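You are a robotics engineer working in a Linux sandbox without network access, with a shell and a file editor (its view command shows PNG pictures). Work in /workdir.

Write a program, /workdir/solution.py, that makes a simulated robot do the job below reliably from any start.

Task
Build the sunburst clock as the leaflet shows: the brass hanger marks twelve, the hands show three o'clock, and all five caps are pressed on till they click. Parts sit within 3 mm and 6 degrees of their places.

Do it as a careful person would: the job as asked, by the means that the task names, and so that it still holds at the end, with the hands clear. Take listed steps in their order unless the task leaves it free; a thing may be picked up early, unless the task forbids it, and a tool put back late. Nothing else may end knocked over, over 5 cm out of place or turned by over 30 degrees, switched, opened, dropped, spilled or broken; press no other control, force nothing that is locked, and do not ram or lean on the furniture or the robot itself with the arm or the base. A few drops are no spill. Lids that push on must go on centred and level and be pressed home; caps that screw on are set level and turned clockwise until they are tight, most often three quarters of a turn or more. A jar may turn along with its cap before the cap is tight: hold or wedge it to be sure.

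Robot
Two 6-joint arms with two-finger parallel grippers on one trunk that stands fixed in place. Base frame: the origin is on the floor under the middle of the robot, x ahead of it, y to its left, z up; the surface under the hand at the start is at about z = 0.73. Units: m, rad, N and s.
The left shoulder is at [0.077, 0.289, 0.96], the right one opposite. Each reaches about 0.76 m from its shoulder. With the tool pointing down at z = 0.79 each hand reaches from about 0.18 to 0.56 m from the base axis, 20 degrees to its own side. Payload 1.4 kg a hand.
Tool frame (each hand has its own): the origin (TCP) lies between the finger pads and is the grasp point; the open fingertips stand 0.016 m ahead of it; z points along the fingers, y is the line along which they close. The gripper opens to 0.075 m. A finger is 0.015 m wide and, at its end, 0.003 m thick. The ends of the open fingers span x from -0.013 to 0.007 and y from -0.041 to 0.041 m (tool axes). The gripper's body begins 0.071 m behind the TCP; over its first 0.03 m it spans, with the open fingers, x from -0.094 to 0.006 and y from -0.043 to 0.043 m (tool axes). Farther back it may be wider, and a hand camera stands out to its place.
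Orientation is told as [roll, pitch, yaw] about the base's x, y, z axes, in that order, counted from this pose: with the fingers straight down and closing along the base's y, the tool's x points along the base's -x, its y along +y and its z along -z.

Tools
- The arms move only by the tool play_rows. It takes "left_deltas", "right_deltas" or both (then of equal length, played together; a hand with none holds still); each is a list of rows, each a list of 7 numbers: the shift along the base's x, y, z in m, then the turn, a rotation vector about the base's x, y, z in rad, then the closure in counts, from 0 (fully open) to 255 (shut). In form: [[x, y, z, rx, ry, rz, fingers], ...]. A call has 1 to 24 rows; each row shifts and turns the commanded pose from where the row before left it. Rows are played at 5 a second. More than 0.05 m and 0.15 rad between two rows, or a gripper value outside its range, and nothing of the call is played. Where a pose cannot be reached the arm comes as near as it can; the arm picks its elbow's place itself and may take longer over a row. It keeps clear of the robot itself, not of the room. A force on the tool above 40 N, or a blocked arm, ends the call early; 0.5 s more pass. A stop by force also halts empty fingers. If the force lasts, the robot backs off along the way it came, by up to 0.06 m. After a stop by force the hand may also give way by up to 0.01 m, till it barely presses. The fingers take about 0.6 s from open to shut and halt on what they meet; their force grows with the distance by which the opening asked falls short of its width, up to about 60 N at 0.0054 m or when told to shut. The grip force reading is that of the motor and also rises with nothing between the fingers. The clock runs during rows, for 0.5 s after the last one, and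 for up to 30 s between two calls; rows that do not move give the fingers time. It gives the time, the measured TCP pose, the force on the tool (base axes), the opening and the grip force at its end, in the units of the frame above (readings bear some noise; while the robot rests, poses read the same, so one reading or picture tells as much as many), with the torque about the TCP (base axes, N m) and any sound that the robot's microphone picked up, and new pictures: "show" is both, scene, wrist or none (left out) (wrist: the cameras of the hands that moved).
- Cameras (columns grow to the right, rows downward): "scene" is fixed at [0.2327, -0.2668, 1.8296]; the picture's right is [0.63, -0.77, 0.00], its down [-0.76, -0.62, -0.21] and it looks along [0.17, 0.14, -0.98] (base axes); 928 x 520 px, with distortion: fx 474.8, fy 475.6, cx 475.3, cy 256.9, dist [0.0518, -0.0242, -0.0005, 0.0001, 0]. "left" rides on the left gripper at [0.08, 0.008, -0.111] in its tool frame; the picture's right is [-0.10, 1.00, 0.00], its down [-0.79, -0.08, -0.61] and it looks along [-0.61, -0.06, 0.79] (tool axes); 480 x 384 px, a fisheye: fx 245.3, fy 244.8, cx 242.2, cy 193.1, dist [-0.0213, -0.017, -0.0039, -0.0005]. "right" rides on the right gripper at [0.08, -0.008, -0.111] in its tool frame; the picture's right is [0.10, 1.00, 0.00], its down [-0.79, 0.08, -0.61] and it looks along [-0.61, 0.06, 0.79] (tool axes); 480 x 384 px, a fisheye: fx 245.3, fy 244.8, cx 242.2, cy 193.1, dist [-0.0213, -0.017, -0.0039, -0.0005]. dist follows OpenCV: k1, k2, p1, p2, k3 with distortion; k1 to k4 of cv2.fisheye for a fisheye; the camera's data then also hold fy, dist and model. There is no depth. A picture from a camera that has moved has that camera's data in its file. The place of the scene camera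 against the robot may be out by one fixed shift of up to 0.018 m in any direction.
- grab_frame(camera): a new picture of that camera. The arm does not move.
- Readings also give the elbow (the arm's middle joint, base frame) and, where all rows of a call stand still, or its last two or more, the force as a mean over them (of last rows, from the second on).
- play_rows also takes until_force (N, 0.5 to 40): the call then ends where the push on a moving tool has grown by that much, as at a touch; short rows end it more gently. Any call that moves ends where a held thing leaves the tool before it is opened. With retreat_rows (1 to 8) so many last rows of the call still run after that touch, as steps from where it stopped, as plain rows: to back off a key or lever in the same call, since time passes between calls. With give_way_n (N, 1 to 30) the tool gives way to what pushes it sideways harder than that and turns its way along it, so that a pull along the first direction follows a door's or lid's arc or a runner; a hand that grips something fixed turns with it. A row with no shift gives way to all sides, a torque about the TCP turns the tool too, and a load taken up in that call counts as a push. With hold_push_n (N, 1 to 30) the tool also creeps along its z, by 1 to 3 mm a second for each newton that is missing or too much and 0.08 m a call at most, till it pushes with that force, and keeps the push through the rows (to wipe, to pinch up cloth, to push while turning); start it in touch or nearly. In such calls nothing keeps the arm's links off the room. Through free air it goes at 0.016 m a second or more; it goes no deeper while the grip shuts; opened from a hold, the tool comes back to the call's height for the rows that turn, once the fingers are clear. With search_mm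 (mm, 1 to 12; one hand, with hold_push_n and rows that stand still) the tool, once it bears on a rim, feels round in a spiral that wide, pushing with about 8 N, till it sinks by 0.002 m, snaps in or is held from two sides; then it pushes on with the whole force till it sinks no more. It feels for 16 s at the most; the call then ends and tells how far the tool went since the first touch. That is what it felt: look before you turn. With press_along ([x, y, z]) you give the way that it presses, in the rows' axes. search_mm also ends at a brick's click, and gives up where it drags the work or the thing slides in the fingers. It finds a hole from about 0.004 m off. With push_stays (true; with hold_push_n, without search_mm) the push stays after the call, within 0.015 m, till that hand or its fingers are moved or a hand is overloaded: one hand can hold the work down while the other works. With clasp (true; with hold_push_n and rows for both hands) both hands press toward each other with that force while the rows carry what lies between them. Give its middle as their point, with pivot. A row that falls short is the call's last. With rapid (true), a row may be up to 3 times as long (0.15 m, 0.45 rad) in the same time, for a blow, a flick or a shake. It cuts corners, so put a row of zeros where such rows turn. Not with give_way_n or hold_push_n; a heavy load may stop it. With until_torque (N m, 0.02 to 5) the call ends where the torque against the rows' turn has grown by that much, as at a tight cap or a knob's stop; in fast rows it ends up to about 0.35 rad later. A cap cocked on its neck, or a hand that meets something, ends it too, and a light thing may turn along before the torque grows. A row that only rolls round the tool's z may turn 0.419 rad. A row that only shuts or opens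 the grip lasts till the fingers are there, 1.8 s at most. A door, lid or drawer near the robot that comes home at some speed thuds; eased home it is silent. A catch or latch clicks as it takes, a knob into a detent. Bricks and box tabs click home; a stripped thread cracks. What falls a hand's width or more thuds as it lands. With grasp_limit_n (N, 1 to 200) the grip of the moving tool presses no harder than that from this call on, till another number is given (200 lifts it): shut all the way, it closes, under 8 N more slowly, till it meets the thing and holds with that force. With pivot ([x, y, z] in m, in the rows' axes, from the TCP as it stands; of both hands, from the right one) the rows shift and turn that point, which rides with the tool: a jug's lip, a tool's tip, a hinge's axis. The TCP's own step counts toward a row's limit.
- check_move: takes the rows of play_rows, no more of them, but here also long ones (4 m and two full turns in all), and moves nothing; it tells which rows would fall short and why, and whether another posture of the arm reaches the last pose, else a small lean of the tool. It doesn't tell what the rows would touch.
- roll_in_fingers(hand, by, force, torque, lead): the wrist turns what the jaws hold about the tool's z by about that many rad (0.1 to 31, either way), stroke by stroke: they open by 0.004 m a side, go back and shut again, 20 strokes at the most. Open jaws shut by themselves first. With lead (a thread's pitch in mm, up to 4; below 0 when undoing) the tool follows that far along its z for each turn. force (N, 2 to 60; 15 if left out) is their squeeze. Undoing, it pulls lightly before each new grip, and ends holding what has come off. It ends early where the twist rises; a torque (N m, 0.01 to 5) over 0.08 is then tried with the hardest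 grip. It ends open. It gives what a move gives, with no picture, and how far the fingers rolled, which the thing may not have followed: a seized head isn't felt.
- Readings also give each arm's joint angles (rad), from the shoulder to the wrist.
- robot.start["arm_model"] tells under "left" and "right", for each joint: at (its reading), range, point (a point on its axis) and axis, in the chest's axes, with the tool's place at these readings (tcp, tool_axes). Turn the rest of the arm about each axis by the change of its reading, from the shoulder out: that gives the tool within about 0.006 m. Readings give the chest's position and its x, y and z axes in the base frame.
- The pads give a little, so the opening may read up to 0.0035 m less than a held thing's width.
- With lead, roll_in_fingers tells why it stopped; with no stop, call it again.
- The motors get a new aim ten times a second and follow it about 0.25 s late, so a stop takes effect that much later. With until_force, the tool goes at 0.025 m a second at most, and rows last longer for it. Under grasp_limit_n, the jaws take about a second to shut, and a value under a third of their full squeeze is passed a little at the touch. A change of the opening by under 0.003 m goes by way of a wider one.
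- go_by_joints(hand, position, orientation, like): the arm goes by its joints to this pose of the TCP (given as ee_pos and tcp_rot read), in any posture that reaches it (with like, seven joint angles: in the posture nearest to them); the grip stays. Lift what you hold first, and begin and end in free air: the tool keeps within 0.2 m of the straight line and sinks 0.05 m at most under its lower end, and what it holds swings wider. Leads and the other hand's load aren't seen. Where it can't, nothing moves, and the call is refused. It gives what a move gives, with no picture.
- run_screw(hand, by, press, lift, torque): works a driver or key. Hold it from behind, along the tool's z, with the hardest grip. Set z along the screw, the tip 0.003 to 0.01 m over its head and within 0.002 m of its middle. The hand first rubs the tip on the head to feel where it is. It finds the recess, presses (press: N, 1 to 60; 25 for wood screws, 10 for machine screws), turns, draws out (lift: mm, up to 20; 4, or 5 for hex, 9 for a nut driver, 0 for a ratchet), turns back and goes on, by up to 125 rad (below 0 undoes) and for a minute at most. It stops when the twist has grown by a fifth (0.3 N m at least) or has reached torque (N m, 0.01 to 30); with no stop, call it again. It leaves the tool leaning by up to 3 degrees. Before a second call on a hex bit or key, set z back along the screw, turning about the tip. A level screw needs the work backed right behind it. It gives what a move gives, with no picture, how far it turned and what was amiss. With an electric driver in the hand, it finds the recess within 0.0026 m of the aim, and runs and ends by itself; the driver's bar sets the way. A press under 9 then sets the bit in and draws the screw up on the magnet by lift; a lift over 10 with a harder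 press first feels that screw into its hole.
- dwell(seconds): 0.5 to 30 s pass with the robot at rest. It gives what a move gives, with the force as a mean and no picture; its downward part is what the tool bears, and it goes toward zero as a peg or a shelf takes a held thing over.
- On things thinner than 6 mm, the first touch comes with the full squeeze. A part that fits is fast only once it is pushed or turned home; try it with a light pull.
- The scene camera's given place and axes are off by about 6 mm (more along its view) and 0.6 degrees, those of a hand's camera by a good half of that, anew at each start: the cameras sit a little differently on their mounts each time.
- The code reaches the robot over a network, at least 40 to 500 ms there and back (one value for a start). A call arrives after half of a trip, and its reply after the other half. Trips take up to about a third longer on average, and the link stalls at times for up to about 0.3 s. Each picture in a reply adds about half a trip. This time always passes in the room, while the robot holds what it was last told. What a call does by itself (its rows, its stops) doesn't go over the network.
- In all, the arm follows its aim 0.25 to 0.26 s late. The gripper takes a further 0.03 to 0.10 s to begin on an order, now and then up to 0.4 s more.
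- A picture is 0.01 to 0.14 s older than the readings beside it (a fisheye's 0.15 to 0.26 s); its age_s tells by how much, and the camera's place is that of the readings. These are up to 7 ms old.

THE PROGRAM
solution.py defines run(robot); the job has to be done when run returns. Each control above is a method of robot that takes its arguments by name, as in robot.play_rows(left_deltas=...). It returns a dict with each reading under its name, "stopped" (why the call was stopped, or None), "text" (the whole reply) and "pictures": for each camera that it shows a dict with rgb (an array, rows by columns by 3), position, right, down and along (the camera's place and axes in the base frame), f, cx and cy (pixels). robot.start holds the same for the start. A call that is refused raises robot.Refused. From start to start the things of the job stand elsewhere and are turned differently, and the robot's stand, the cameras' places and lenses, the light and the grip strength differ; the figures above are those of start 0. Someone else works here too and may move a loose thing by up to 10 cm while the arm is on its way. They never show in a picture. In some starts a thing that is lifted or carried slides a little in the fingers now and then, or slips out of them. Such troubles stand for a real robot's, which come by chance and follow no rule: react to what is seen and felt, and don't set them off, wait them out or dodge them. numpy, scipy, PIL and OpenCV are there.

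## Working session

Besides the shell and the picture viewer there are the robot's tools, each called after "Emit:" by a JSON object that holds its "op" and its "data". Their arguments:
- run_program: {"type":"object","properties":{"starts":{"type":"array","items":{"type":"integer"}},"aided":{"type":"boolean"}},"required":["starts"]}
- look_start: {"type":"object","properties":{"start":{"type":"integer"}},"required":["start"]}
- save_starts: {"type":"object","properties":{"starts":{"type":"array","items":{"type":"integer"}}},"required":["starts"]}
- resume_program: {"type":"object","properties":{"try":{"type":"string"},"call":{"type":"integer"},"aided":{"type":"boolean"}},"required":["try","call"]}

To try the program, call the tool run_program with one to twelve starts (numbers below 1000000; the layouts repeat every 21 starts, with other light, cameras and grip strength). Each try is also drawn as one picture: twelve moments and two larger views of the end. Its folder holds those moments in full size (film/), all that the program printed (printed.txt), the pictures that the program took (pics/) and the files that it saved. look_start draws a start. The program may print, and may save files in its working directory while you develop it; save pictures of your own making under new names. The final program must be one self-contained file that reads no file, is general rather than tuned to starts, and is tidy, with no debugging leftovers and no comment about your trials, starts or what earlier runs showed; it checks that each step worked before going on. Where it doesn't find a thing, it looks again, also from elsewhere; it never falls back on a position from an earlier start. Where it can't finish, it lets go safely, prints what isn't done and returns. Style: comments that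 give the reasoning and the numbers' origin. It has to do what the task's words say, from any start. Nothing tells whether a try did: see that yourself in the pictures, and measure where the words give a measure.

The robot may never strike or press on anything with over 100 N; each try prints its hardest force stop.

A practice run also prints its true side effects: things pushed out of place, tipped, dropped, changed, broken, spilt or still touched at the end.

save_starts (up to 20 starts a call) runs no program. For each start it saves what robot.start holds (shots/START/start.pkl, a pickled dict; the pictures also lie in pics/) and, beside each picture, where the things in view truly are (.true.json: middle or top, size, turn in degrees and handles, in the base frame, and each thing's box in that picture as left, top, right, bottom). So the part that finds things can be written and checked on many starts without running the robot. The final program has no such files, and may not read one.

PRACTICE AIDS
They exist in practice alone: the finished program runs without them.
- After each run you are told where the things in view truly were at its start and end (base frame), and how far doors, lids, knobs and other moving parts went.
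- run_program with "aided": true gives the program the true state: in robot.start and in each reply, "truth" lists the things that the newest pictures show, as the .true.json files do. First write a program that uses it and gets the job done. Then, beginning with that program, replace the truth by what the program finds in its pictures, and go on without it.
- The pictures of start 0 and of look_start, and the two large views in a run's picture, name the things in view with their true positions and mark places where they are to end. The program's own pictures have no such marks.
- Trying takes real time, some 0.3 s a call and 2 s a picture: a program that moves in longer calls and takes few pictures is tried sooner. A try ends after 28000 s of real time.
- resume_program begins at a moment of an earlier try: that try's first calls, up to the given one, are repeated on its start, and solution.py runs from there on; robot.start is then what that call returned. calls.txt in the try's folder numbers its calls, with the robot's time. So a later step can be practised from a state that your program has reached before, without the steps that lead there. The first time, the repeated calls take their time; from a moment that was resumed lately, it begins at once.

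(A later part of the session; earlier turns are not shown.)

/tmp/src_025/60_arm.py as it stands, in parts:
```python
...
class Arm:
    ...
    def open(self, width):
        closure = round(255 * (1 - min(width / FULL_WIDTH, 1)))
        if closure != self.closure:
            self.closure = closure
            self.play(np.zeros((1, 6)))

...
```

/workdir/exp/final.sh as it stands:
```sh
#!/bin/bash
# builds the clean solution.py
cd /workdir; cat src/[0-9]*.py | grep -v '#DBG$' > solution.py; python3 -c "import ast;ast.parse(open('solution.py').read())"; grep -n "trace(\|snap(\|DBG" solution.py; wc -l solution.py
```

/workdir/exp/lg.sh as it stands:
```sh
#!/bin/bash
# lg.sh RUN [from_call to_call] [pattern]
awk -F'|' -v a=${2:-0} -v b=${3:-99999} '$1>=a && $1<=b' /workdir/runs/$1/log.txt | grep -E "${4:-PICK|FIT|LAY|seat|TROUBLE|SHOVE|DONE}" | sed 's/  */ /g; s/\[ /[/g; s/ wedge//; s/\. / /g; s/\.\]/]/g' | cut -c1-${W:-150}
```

```bash
cd /workdir; W=130 exp/lg.sh 025_start226 826 1030 "PICK|gripped|hover|try sunk|pressed|FIT|LAY|load" | head -90; echo; W=130 exp/lg.sh 025_start226 1073 1185 "PICK|gripped|hover|try sunk|pressed|FIT|LAY" | head -40
```

```text
836|1654 gripped 14.0 [0.4 0.2 0.2]
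838|1656 load 0.87 0.87 22 [-0.6 0 -0 0 0.1 0 ]
838|1656 FIT cap at 9 0.45
840|1660 load 0.6 0.6 22 [-0.6 0.1 -0 -0 0.2 0 ]
842|1665 try sunk 0.51 [-0.4 -3 4.2 -0.6 0.2 -0 ] [0.0, -0.6, 1.0]
843|1665 load 0.63 0.63 22 [0.2 -0.1 -0 -0 -0 -0.1]
846|1671 load 0.66 0.66 22 [0.2 -0.1 0 -0 -0.1 0 ]
846|1671 hover [-0.3 0.2 -0.2 -0.6 -0.1 0.1]
847|1673 try sunk 0.48 [-0.2 0.3 4.2 -0.5 -0.1 0.1] [-1.5, -1.0, 2.1]
848|1673 load 0.61 0.61 22 [0.3 -0.1 0 -0 -0 -0 ]
851|1679 load 0.61 0.61 22 [0.3 -0.1 -0 -0 -0.1 -0 ]
851|1679 hover [-0.2 -0 0.8 -0.4 -0.1 0.1]
852|1682 try sunk -1.11 [-0.3 -0.7 5.8 -0.5 -0 -0 ] [-7.8, -4.6, 1.8]
853|1682 load 0.66 0.66 22 [-0.2 -0.1 -0 -0 0 -0 ]
859|1694 load 0.52 0.52 22 [-0.2 -0 -0 -0 0.2 -0.1]
861|1697 load 0.56 0.56 22 [-0.3 -0.2 -0 -0.1 0.4 -0 ]
865|1704 load 0.7 0.7 22 [-0.2 -0 -0 -0 0.1 -0 ]
865|1704 hover [-0.1 -0 -0.4 -0 0.3 0.1]
866|1707 try sunk -0.81 [-0.6 -2.4 5.5 -0.5 0.4 -0.2] [-1.3, -1.0, 1.4]
867|1710 pressed 10 [1.1 -0.3 2 ] [-0.4, -1.2, 10.9] False
868|1711 pressed 15 [1.6 -0.4 3.1] [3.8, 0.9, 16.9] False
869|1713 pressed 20 [3.2 0.5 7 ] [-1.2, -1.3, 19.8] False
871|1716 load 0.4 0.4 21 [-2.3 0.1 -0 -0 0 -0 ]
876|1726 load 0.47 0.47 21 [-2.3 0.2 -0 -0 0.1 0 ]
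876|1726 hover [-0.2 0.2 0.2 -0.2 -0.3 0 ]
877|1729 try sunk 3.07 [-0.5 -1 1.6 -0.2 -0.3 0 ] [-2.3, -1.8, 0.8]
878|1731 pressed 10 [1 -0.3 2 ] [0.1, 0.2, 12.4] False
879|1733 pressed 15 [2.1 0.3 3.8] [-0.7, -0.8, 16.1] False
880|1735 pressed 20 [3.2 0.7 6.2] [0.6, -0.7, 21.0] False
884|1743 load 0.53 0.53 21 [-3.4 0.2 0 0 1.3 0 ]
884|1743 hover [0.4 0.1 1.1 0.2 0.5 -0 ]
885|1746 try sunk 4.21 [0.2 -0.6 0.5 0.3 0.5 -0 ] [-0.1, 0.0, -1.0]
886|1748 pressed 10 [1.8 -0 2.9] [-1.1, -0.7, 10.9] False
887|1750 pressed 15 [2.7 0.2 4.2] [-2.5, -1.4, 16.0] False
888|1752 pressed 20 [3.2 0.3 5.1] [-1.6, 0.0, 20.2] False
894|1764 load 0.48 0.48 21 [-3.2 0.2 0.1 0 0.7 -0 ]
894|1764 hover [0.3 -0.2 -0.3 -0.2 -0.5 0.3]
895|1767 try sunk 4.58 [0.1 -0 0.1 0 -0.5 -0.1] [-2.0, -1.0, 0.0]
896|1770 pressed 10 [1.2 -0.2 2.5] [2.5, 1.3, 11.6] False
897|1772 pressed 15 [2.3 0.4 3.5] [-0.3, 0.5, 15.5] False
898|1774 pressed 20 [2.5 0.3 4.4] [0.5, 0.4, 21.2] False
905|1788 load 0.45 0.45 21 [-3.3 0.3 0.1 0.1 1.2 -0 ]
905|1788 hover [0.1 0.5 -0.5 -0.1 0.3 0 ]
906|1791 try sunk 4.11 [-0.3 -1.1 0.6 -0.2 0.3 0.1] [-0.8, -1.0, -0.4]
907|1793 pressed 10 [2.6 -0 2.9] [0.9, 0.2, 10.8] False
908|1795 pressed 15 [3.6 0.5 4.2] [-4.0, -2.5, 15.8] False
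909|1797 pressed 20 [4 0.5 5.2] [1.9, 1.3, 21.6] False
916|1812 load 0.59 0.59 21 [-3.4 0.3 0.1 0.1 1.1 -0 ]
918|1815 load 0.43 0.43 22 [-3.4 0.2 0.1 0 1.1 0 ]
923|1825 load 0.47 0.47 21 [-3.3 0.3 0.1 0 0.9 -0 ]
923|1825 hover [0.1 0.8 0.1 -0.1 -0.4 0.2]
924|1828 try sunk 4.64 [-0.1 0.3 0.1 0 -0.5 -0.1] [-3.6, -2.1, 0.1]
925|1830 pressed 10 [1.5 -0.3 2.7] [-0.9, -0.3, 10.7] False
926|1832 pressed 15 [2 -0 3.7] [-0.1, 0.3, 15.9] False
927|1834 pressed 20 [3.4 0.3 4.9] [-0.4, 0.9, 21.5] False
932|1844 load 0.58 0.58 21 [-3.4 0.3 0.1 0.1 1.2 -0 ]
935|1849 load 0.44 0.44 21 [-3.3 0.3 0 0 1.2 -0 ]
935|1849 hover [-0.2 0.3 -1 0.2 0.5 0.2]
936|1852 try sunk 4.84 [-0 0.2 -0.1 0.4 0.4 -0.1] [2.8, 1.3, -1.9]
937|1854 pressed 10 [1.8 -0.1 2.6] [-2.5, -1.5, 11.3] False
938|1856 pressed 15 [2 0.1 3.5] [0.6, -0.4, 17.3] False
939|1858 pressed 20 [2.9 0.1 4.7] [1.4, 0.3, 20.3] False
943|1865 load 0.52 0.52 21 [-3.3 0.3 0.1 0.1 1 -0.1]
948|1875 load 0.49 0.49 21 [-3.3 0.1 0.1 0 1.1 0 ]
951|1880 load 0.51 0.51 21 [-3.2 0.2 0 0 0.7 -0 ]
951|1880 hover [0.1 0.6 -0 0.2 -0.3 -0.3]
952|1883 try sunk 4.96 [-0.1 -0.6 -0.3 0.2 -0.3 -0.1] [-2.9, -0.9, -0.1]
953|1885 pressed 10 [1 -0.5 2.4] [-3.6, -1.9, 11.2] False
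954|1887 pressed 15 [1.5 -0.7 3.2] [0.5, 0.2, 16.8] False
955|1889 pressed 20 [2.1 -0.3 4.5] [1.4, 1.2, 21.6] False
959|1897 load 0.55 0.55 21 [-3.3 0.4 0 0.1 1 -0 ]
959|1897 hover [-0.3 -0.2 0.9 0.2 0.7 -0 ]
960|1900 try sunk 4.34 [0.1 -0.3 0.4 0.5 0.5 -0 ] [-4.7, -2.8, -1.4]
961|1902 pressed 10 [1.1 -0.7 2.6] [-2.9, -1.4, 11.6] False
962|1904 pressed 15 [1.5 -0.9 3.4] [1.3, 2.0, 16.8] False
963|1906 pressed 20 [2.3 -0.4 4.7] [-2.7, -1.3, 21.3] False
968|1916 load 0.52 0.52 21 [-3.3 0.3 0.1 0.1 1.2 -0 ]
968|1916 hover [-0.4 -0 0.4 -0.3 -0.2 -0.3]
969|1919 try sunk 4.46 [-0.4 -1.5 0.2 -0.2 -0.3 -0.1] [-2.5, -0.7, -0.5]
970|1921 pressed 10 [1.1 -0.5 2.2] [3.7, 0.7, 12.0] False
971|1923 pressed 15 [1.9 0.2 3.6] [-1.3, -0.8, 17.4] False
972|1925 pressed 20 [2.4 0.4 4.4] [0.7, -1.6, 20.9] False
978|1937 load 0.57 0.57 21 [-3.4 0.4 0.1 0.1 1.2 0 ]
982|1944 load 0.46 0.46 21 [-3.2 0.4 0 0 0.9 0 ]
985|1950 load 0.51 0.51 21 [-3.4 0.3 0.1 0.1 1.2 -0 ]
985|1950 hover [-0.1 -0.2 -0.2 0.6 0.2 -0 ]
986|1953 try sunk 3.83 [-0.5 -1.4 0.9 -0.3 0.5 -0 ] [2.4, 1.9, 0.3]
987|1955 pressed 10 [1.3 -0.3 2.4] [-0.8, 0.2, 9.9] False
988|1957 pressed 15 [2.1 0.1 4.2] [1.9, 0.8, 15.6] False
989|1959 pressed 20 [2.8 0.5 5.1] [0.4, 0.1, 20.3] False

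1073|2140 PICK rosette [306.4 -431.3 738.7] right cost 0.68 risk 0.33 direct fine lean 0.0 turn -30.0 z 3.2 w 49.0 63.0
1082|2159 gripped 48.5 [-1.2 0.4 0.1]
1084|2161 FIT rosette on the arbor 0.53
1088|2170 hover [0.2 -0.4 0.3 0.4 -0.3 -0.2]
1089|2173 try sunk 1.59 [0.7 -0.7 31.5 0.4 -0.3 -0.1] [-0.4, 0.3, 1.9]
1098|2190 hover [-0.2 0.2 -0.4 -0.2 -0.1 0.1]
1099|2193 try sunk -0.3 [2.3 -0.9 33.4 -0.4 -0.6 0.1] [-4.9, -1.6, 0.3]
1108|2208 hover [0.3 0.2 -0.2 0 -0.1 -0 ]
1109|2211 try sunk 1.58 [0.1 0.3 31.5 0.1 -0.1 -0 ] [-1.8, -1.2, 0.4]
1115|2223 hover [-0.2 -0.5 -0.3 -0.3 -0.2 -0 ]
1116|2226 try sunk 1.76 [0.3 -0.1 31.3 -0.1 -0.2 -0 ] [-1.8, -1.1, 0.4]
1121|2235 hover [0.6 0.1 -0.3 0.1 -1 -0 ]
1122|2238 try sunk 0.93 [1.3 -0.7 32.2 -0 -1 -0 ] [-2.6, -0.8, 0.7]
1139|2270 hover [1.6 -1 1.6 0 -0.1 0.2]
1140|2273 try sunk -0.34 [2.5 -1.3 33.4 -0.3 -0.8 -0.1] [4.2, 1.4, 2.1]
1147|2285 hover [0.1 -0.4 -0.8 -0.7 -0.3 -0.1]
1148|2288 try sunk 0.99 [1.2 -0.4 32.1 -0.6 -0.5 -0.1] [-0.7, -0.4, 0.7]
1157|2303 hover [0.3 -0.4 -0.2 -0.1 -0.5 -0.2]
1158|2306 try sunk 0.03 [0.5 -0.4 33.1 -0.1 -0.5 -0.3] [-0.9, 0.0, 1.3]
1171|2329 hover [-0.4 -0.1 -0.1 -0.4 -0.2 -0 ]
1172|2332 try sunk -0.37 [0.6 0.2 33.5 -0.3 -0.4 -0 ] [-7.3, -3.1, 0.7]
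1176|2337 hover [-0.4 -0.1 0.1 0.1 0.1 0.2]
1177|2340 try sunk 5.46 [-0.3 -0.1 27.6 0.2 0.4 -0 ] [-0.9, 0.1, -0.2]
1182|2347 PICK hour hand [564.3 -406.7 749.9] right cost 1.7 risk 1.34 direct fine lean 7.0 turn -15.0 z 3.0 w 22.84 36.84
```

```bash
cd /workdir; python3 - <<'E'
import glob,re,collections
res=collections.Counter(); tries=collections.defaultdict(list)
for f in sorted(glob.glob('runs/02[345]_*/log.txt')):
    cur=None
    def close():
        if cur:
            if cur['k']=='cap': res[(cur['fail'],cur['ok'])]+=1
            tries[cur['k']].append(cur['n'])
    for l in open(f):
        w=l.split()
        if len(w)<2: continue
        if w[1] in('FIT','PICK','DONE','TROUBLE','LAY'):
            close(); cur=dict(k=w[2],fail=0,ok=False,n=0) if w[1]=='FIT' else None
        elif cur and w[1]=='pressed':
            if w[-1]=='True': cur['ok']=True
            elif w[2]=='20': cur['fail']+=1
        elif cur and w[1]=='try': cur['n']+=1
print(sorted(res.items()))
for k,v in tries.items(): print(k,sorted(collections.Counter(v).items()))
E
```

```text
[((0, False), 7), ((0, True), 142), ((1, False), 1), ((11, False), 1)]
padauk [(0, 6), (1, 121), (2, 11), (3, 4), (4, 3), (5, 1), (6, 1), (7, 1), (8, 1), (9, 3)]
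maple [(0, 145)]
walnut [(0, 135)]
cap [(1, 6), (2, 112), (3, 15), (4, 14), (5, 1), (6, 1), (14, 2)]
rosette [(1, 19), (2, 4), (3, 4), (4, 1), (5, 1), (10, 1)]
hour [(1, 19), (2, 3), (3, 1), (4, 2), (5, 2), (7, 2)]
minute [(1, 14), (2, 7), (3, 4), (4, 2), (5, 1), (9, 1)]
```

```bash
cd /workdir; grep -n "raise " src/[1-5]*.py src/70*.py; sed -n '/^def rough_calibration/,$p' src/45_calibration.py; exp/final.sh; python3 - <<'E'
import ast,re,collections
src=open('/workdir/solution.py').read()
tree=ast.parse(src)
names=collections.Counter(re.findall(r'[A-Za-z_][A-Za-z_0-9]*',src))
for node in ast.walk(tree):
    if isinstance(node,(ast.FunctionDef,ast.ClassDef)) and names[node.name]<2: print('unused def',node.name)
    if isinstance(node,ast.Name) and isinstance(node.ctx,ast.Store) and names[node.id]<2: print('unused name',node.id,node.lineno)
    if isinstance(node,ast.Attribute) and isinstance(node.ctx,ast.Store) and names[node.attr]<2: print('unused attr',node.attr,node.lineno)
    if isinstance(node,ast.FunctionDef):
        st={n.id for n in ast.walk(node) if isinstance(n,ast.Name) and isinstance(n.ctx,ast.Store)}|{a.arg for a in node.args.args}
        ld={n.id for n in ast.walk(node) if isinstance(n,ast.Name) and isinstance(n.ctx,ast.Load)}
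        for x in st-ld-{'_','self'}: print('unused local',node.name,x)
print([(i+1,len(l)) for i,l in enumerate(src.split('\n')) if len(l)>140])
E
python3 -m pyflakes solution.py 2>&1 | head
```

```text
def rough_calibration(calibration, views, board=None):
    """Brings an arm to within a few pixels by colour alone: the board is the one blue thing on a wooden table.

    Without a board's pose given, it is found and returned; the arm's own shift in x and y then counts as none.
    """
    pixels = np.mgrid[6:views[0].rgb.shape[1]:10, 6:views[0].rgb.shape[0]:10].reshape(2, -1).T.astype(float)
    index, rays, colours = [], [], []
    for i, view in enumerate(views):
        calibration.predict(view)
        seen = pixels[view.shows(pixels)]
        points = hit_level(view.pose[:3, 3], view.rays(seen) @ view.pose[:3, :3].T, BOARD_TOP)
        seen = seen[norm(points - view.pose[:3, 3]) < 0.5]
        index += [i] * len(seen)
        rays.append(view.rays(seen))
        colours.append(cv2.blur(view.rgb, (5, 5))[seen[:, 1].astype(int), seen[:, 0].astype(int)])
    rays, colours, q = np.vstack(rays), np.vstack(colours), np.array([view.q for view in views])
    redness = chroma(colours) @ (1, -1)
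    lit = colours[:, 1] > 70
    # Wood is some 0.4 redder than the board, and the leaflet's paper some 0.15.
    blue = lit & (redness < np.percentile(redness[lit], 12) + 0.11)

    def ground(errors):
        cameras = (calibration.tool(q, errors) @ calibration.mount)[index]
        return hit_level(cameras[:, :3, 3], np.einsum("nij,nj->ni", cameras[:, :3, :3], rays), BOARD_TOP)

    def misfit(points, place, scale):
        local = apply(inverse(place), points)
        inside = np.minimum(board_depth(local), norm(local[:, :2]) - BASE_RADIUS - 0.004)
        # Parts lie on the board, so a pixel that isn't blue there says less.
        wrong = np.maximum(0, np.where(blue, -inside, inside))
        return np.where(blue, 1, 0.7) * np.tanh(wrong / scale)

    free = [0, 1, 2, 6, 7, 8]
    if board is None:
        points = ground(calibration.errors)[::4]
        middle = np.median(ground(calibration.errors)[blue], 0)
        places = [shift(middle[0] + x, middle[1] + y, BOARD_TOP) @ rz(turn) for x in np.arange(-0.09, 0.1, 0.03)
                  for y in np.arange(-0.21, 0.22, 0.03) for turn in np.arange(-30, 31, 15) * DEG]
        depths = (board_depth(apply(inverse(place), points)) for place in places)
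        scores = [((depth > 0) & (norm(points[:, :2] - place[:2, 3]) > BASE_RADIUS)) @ (blue[::4] - 0.5)
                  for depth, place in zip(depths, places)]
        board, free = places[np.argmax(scores)], free[2:]

    def unpack(x):
        errors = calibration.usual + calibration.basis[:, free] @ x[:len(free)]
        return errors, board @ (shift(*x[4:6] * 0.05) @ rz(x[6] * 0.1) if len(x) > 6 else np.eye(4))

    x = np.zeros(6 if len(free) == 6 else 7)
    for scale in (0.04, 0.015, 0.006):
        x = least_squares(lambda x: np.r_[misfit(ground(unpack(x)[0]), unpack(x)[1], scale), 0.5 * x], x,
                          ftol=1e-3, diff_step=None, max_nfev=15).x
    calibration.errors, board = unpack(x)
    return board
2124 solution.py
unused def wrap
unused def slope
unused def __add__
unused local survey fits
unused local look fit
[(765, 141), (857, 142), (893, 148), (940, 154), (978, 145), (1661, 141), (1670, 141), (1815, 143)]
python3.13: No module named pyflakes
```

```bash
cd /workdir; grep -n "#" solution.py | grep -v "^[0-9]*:\s*# -----" | sed 's/^\([0-9]*\):.*# /\1: /' | head -150 | cut -c1-170; for n in 765 857 893 940 978 1661 1670 1815; do sed -n ${n}p solution.py; done; grep -n -A3 "def wrap\|def slope" src/*.py
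```

```text
87: the tool with its fingers straight down, closing along y
92: bends the elbow, and keeps the tool's height and turn
108: The side and roll axes cross in the wrist's middle.
241: Sizes were measured from pictures. Heights on the base count from the top of the board that it stands on;
242: the frame of a part has its origin at the part's underside.
246: corners, from the base's middle
247: the rim's outer and inner side
249: where a finger meets the top of a wedge that is in its place
326: they go onto short pins, between wedges that are in their places
327: An inlay's hole is blind, so one that has fallen on its face has to be turned over.
330: the hands are delivered on blocks of this height
331: they hold the base on the board's diagonals
339: A finger in the tool's frame, in mm: z, front edge x, inner face and outer face y (from the opening's edge).
426: An edge that runs nearly along the line of sight has no direction in the picture.
443: Grain makes steps of up to some 5 grey levels a pixel; a step of 10 counts half.
494: The readings are 2 to 6 degrees off, nearly all of it in the wrist; the usual sag was measured on the arm.
497: What the calibration leaves over from one posture to the next.
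502: With the tool straight ahead the fingertips are only millimetres off, whatever the offsets are.
563: A weak or very surprising fit has caught the wrong edges (30 is far out for chi-square with 6 degrees).
565: Where much should be seen, the board may have been knocked; the next fit then searches more widely.
608: Wood is some 0.4 redder than the board, and the leaflet's paper some 0.15.
618: Parts lie on the board, so a pixel that isn't blue there says less.
649: the middle of each cell
697: Tints and their spread, as those of the kinds; shadows spread the brightness.
714: In bright light maple is as pale as table or paper, or burns out to the board's hue.
796: done with; heard or felt to be down; wouldn't go on its pin
797: how often it was laid out, and the grasps tried since
815: a hand is most likely on its block till it has been gripped
822: ground that doesn't look bare, though no part is known there
836: The cloth has the colour of brass, but is wider than any cap.
839: The leaflet leans back by 32 degrees from its foot; 1.8 is a little steeper.
843: The tall and short pins tell the clock's angle up to a quarter turn, and the hanger tells the quarter.
889: it is too small to lean on the base
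892: A cap is too small for its size in the picture to tell its height.
896: On its pin a part lies lower than the map of heights allows; that is likelier than lying askew on top.
906: Of a black hand only the silhouette shows, which is three quarters of its edges.
909: The table can be as pale as maple, and the board's edge and a shadow make half a wedge's outline.
941: From near by, the grain has a contrast of 1.5 at most, and a hole one of 9 or more.
947: An upturned cap's edges are faint, but its hole tells it. A cap rarely lies on its side, unless it was laid so.
951: From afar or at a slant the postures look alike, so only a plain difference counts.
1001: Maple is told from the table by being brighter than its surroundings.
1004: Highlights and reflections eat into a cap's brass.
1013: The base is full of shapes and colours like the parts', so it is searched only for what was lost near it.
1018: Sunlit patches of the table give many hints of maple.
1024: The fit slides from a cap to one that touches it, so the map tells their places better.
1031: What has been tried on a part still counts when it is found again.
1040: the middle of the fingertips in the tool's frame
1050: A joint only starts once its command leads it by this much, so every move is commanded that much further.
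1052: Half the play between each motor, where the angle is read, and its link.
1054: N m / rad, from pressing on the board
1069: what the last picture adds to the calibration near this place
1070: backwards and forwards; they change with the posture
1079: A cap snaps as it goes home and pops as it comes off.
1093: A row may be 0.05 m and 0.15 rad long at most.
1095: The robot keeps four decimals of a row; what is rounded off goes into the next one, or the command would drift.
1109: With the elbow nearly straight such a move may end centimetres off, so the tool is lifted and drawn in first.
1126: A radian counts as 0.2 m, which makes the row's two limits come at about the same speed.
1181: At the end the leads are taken back, so that the joints rest in the middle of their stiction.
1212: The leads are taken back first, or the joints would creep on by millimetres as the fingers shake them.
1282: mm; a grasp planned this low is made with the fingertips resting on the ground, so that height errors don't count
1287: Each way: where along the part, the fingertips' height, the turn against the part (degrees), fine, cost.
1290: Maple and walnut are taken near their top, so that the fingers stay above their neighbours on the clock.
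1294: Gripped askew by 30 degrees, a wedge jams between the pads' slanted edges and is squeezed out.
1298: Turned further than 30 degrees the fingers come over the blade, which is 2 mm high.
1316: The pads, which may lean, are set with the middle of what touches at the chosen place.
1321: A wedge is pinched only where the pads end towards its wide end. Held by less than 3 mm there, it is squeezed out.
1329: A shallow grip, or one that has to press, holds only with the fingers nearly upright.
1333: Only fingers that lean fully, from the wide end's side, can tip a wedge far enough.
1336: Tipped by 70 degrees or less, a cap comes to rest on its shoulder or falls back.
1341: Fingers that lean far lose a wedge unless they take it level and near its middle;
1342: from its point's side they also have to be low and straight.
1362: The robot keeps camera, gripper and wrist 0.18 m ahead of its middle, and the camera off the forearm.
1367: the forearm nears the trunk
1377: the ground is no obstacle to these, even if the part seems a little lower than it is
1381: A wide opening and room beside the fingers forgive more.
1404: Pushed near one end, a wedge turns about the other.
1425: Places to look from, about each shoulder: azimuth towards the other arm, radius, height over the table, lean, roll, tilt.
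1433: A wedge that slides between fingers told to shut is shot away. Stopped at this share of its width, they move it 2 cm at most.
1436: A part's place on the clock; `pin` is how far its pin or the arbor reaches above its underside there.
1488: Tipped by over 70 degrees a cap falls the rest of a quarter turn by itself.
1492: From 8 degrees past the upright a wedge topples over its point, and through the open fingers.
1496: If the part has rolled in the fingers, one of them may reach below it.
1564: The pads fix a part across their faces far better than along them.
1569: A part's size in the picture tells its distance to 2 mm only; its height is known better from where it lay.
1571: A cap mirrors what lies under it: its edges are faint, and they don't tell its tilt.
1573: The part has slid, or turned until its sides lie on the pads.
1579: A freer fit gains up to 0.1 from shadows alone, and more by hiding edges behind other parts.
1588: Chance varies the places, so that a second search sees things in another light.
1622: a stop of one arm also resets the other's command
1636: In motion the arm may hang 1 cm below its path, and a load may droop in the fingers.
1641: The soft arm comes to rest within about a centimetre.
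1703: A part that has gone astray on the clock comes first, and one that was seen poorly comes last.
1741: On bare ground a part that isn't there scores about 0.2; the base is full of edges.
1768: Commanded 6 mm into the ground, the soft arm rests on it with about 2 N.
1786: A cap is 14.6 mm across and 11.8 mm high, and the pads give by about 0.6 mm.
1853: a shove may end so much further out than planned
1858: It may slide on over a step that it already rests on, but not up a new one.
1865: After a shove that failed, chance has a say, so that another one is tried.
1870: Behind a far edge the leaning fingers come to rest on that edge, and hook it.
1895: Where the fingers bear on the part or the table, friction holds the soft arm back.
1900: The fingers back away, so as not to take the part along as they rise.
1966: Fingers that have shut on a wedge's sides would come down on its neighbours.
1974: A picture leaves open how deep a cap sits in the fingers, and so where its hole is. Its rim is set on the pin first.
1980: The depth is known to 2 mm; a cap that sinks further has slid onto the pin.
1988: A cap goes only 2.5 mm onto its pin before it has to be pressed; lest that go unnoticed, every fourth try is pressed.
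2014: The cap may have slid up in the fingers, and a light pull would take it off again.
2029: It comes down 15 mm further out, where the gap is 4 mm wider on each side, and slides in over the rim and the pin.
2030: Half of that has to do where the elbow would be too straight for fine moves.
2048: A fingertip that has sagged catches on a neighbour's edge, and comes free higher up.
2057: Free fingers end up to 5 mm from where they are sent.
        inner, outer = (view.project(apply(pose, at_height(np.c_[radius - PIN_CIRCLE, side * (wedge_half_width(radius) + by)], WEDGE_THICK)))
        plain = np.where(self.board_depth > 0, share["board"] * (colours[..., 1] < 1.25), share["table"] + share["base"] + share[MAPLE]) > 0.3
            prior = spread([sigma] * 2, (0.5 if kind.upright is CAP else 1.2) * MM, [1.5 * DEG] * 2, 1e-4 if kind.is_round else sigma / kind.radius)
        if part.kind.upright in INLAYS and norm(view.pose[:3, 3] - spot) < 0.2 and view.shows(view.project(spot + at_height(circle(5 * MM, 8), 0))).all():
                if share is not None and share < 0.15 and not hidden and self.locate(part.kind, part.pose, view, 2.5 * MM, [part]).quality < 0.4:
        return np.stack([np.max([place_costs(self.fitter, turned(kind, goal.pose) @ place, in_hand, width, obstacles, goal.pin + 6 * MM, 1.5)
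            values[table.fine] = self.fit_costs(kind, goals, inverse(table.pose[table.fine]), table.width[table.fine], obstacles).min((1, 2))
        uneven = (heights > world.ground) | ~world.in_play | world.unexplained | (world.base_distance < 0.13) | (abs(world.board_depth) < CELL)
src/10_geometry.py:70:def wrap(angle, period=2 * np.pi):
src/10_geometry.py-71-    return (angle + period / 2) % period - period / 2
src/10_geometry.py-72-
src/10_geometry.py-73-
--
src/10_geometry.py:78:def slope(T):
src/10_geometry.py-79-    """Angle between the z axis of T and the vertical."""
src/10_geometry.py-80-    return np.arccos(np.clip(T[..., 2, 2], -1, 1))
src/10_geometry.py-81-
```

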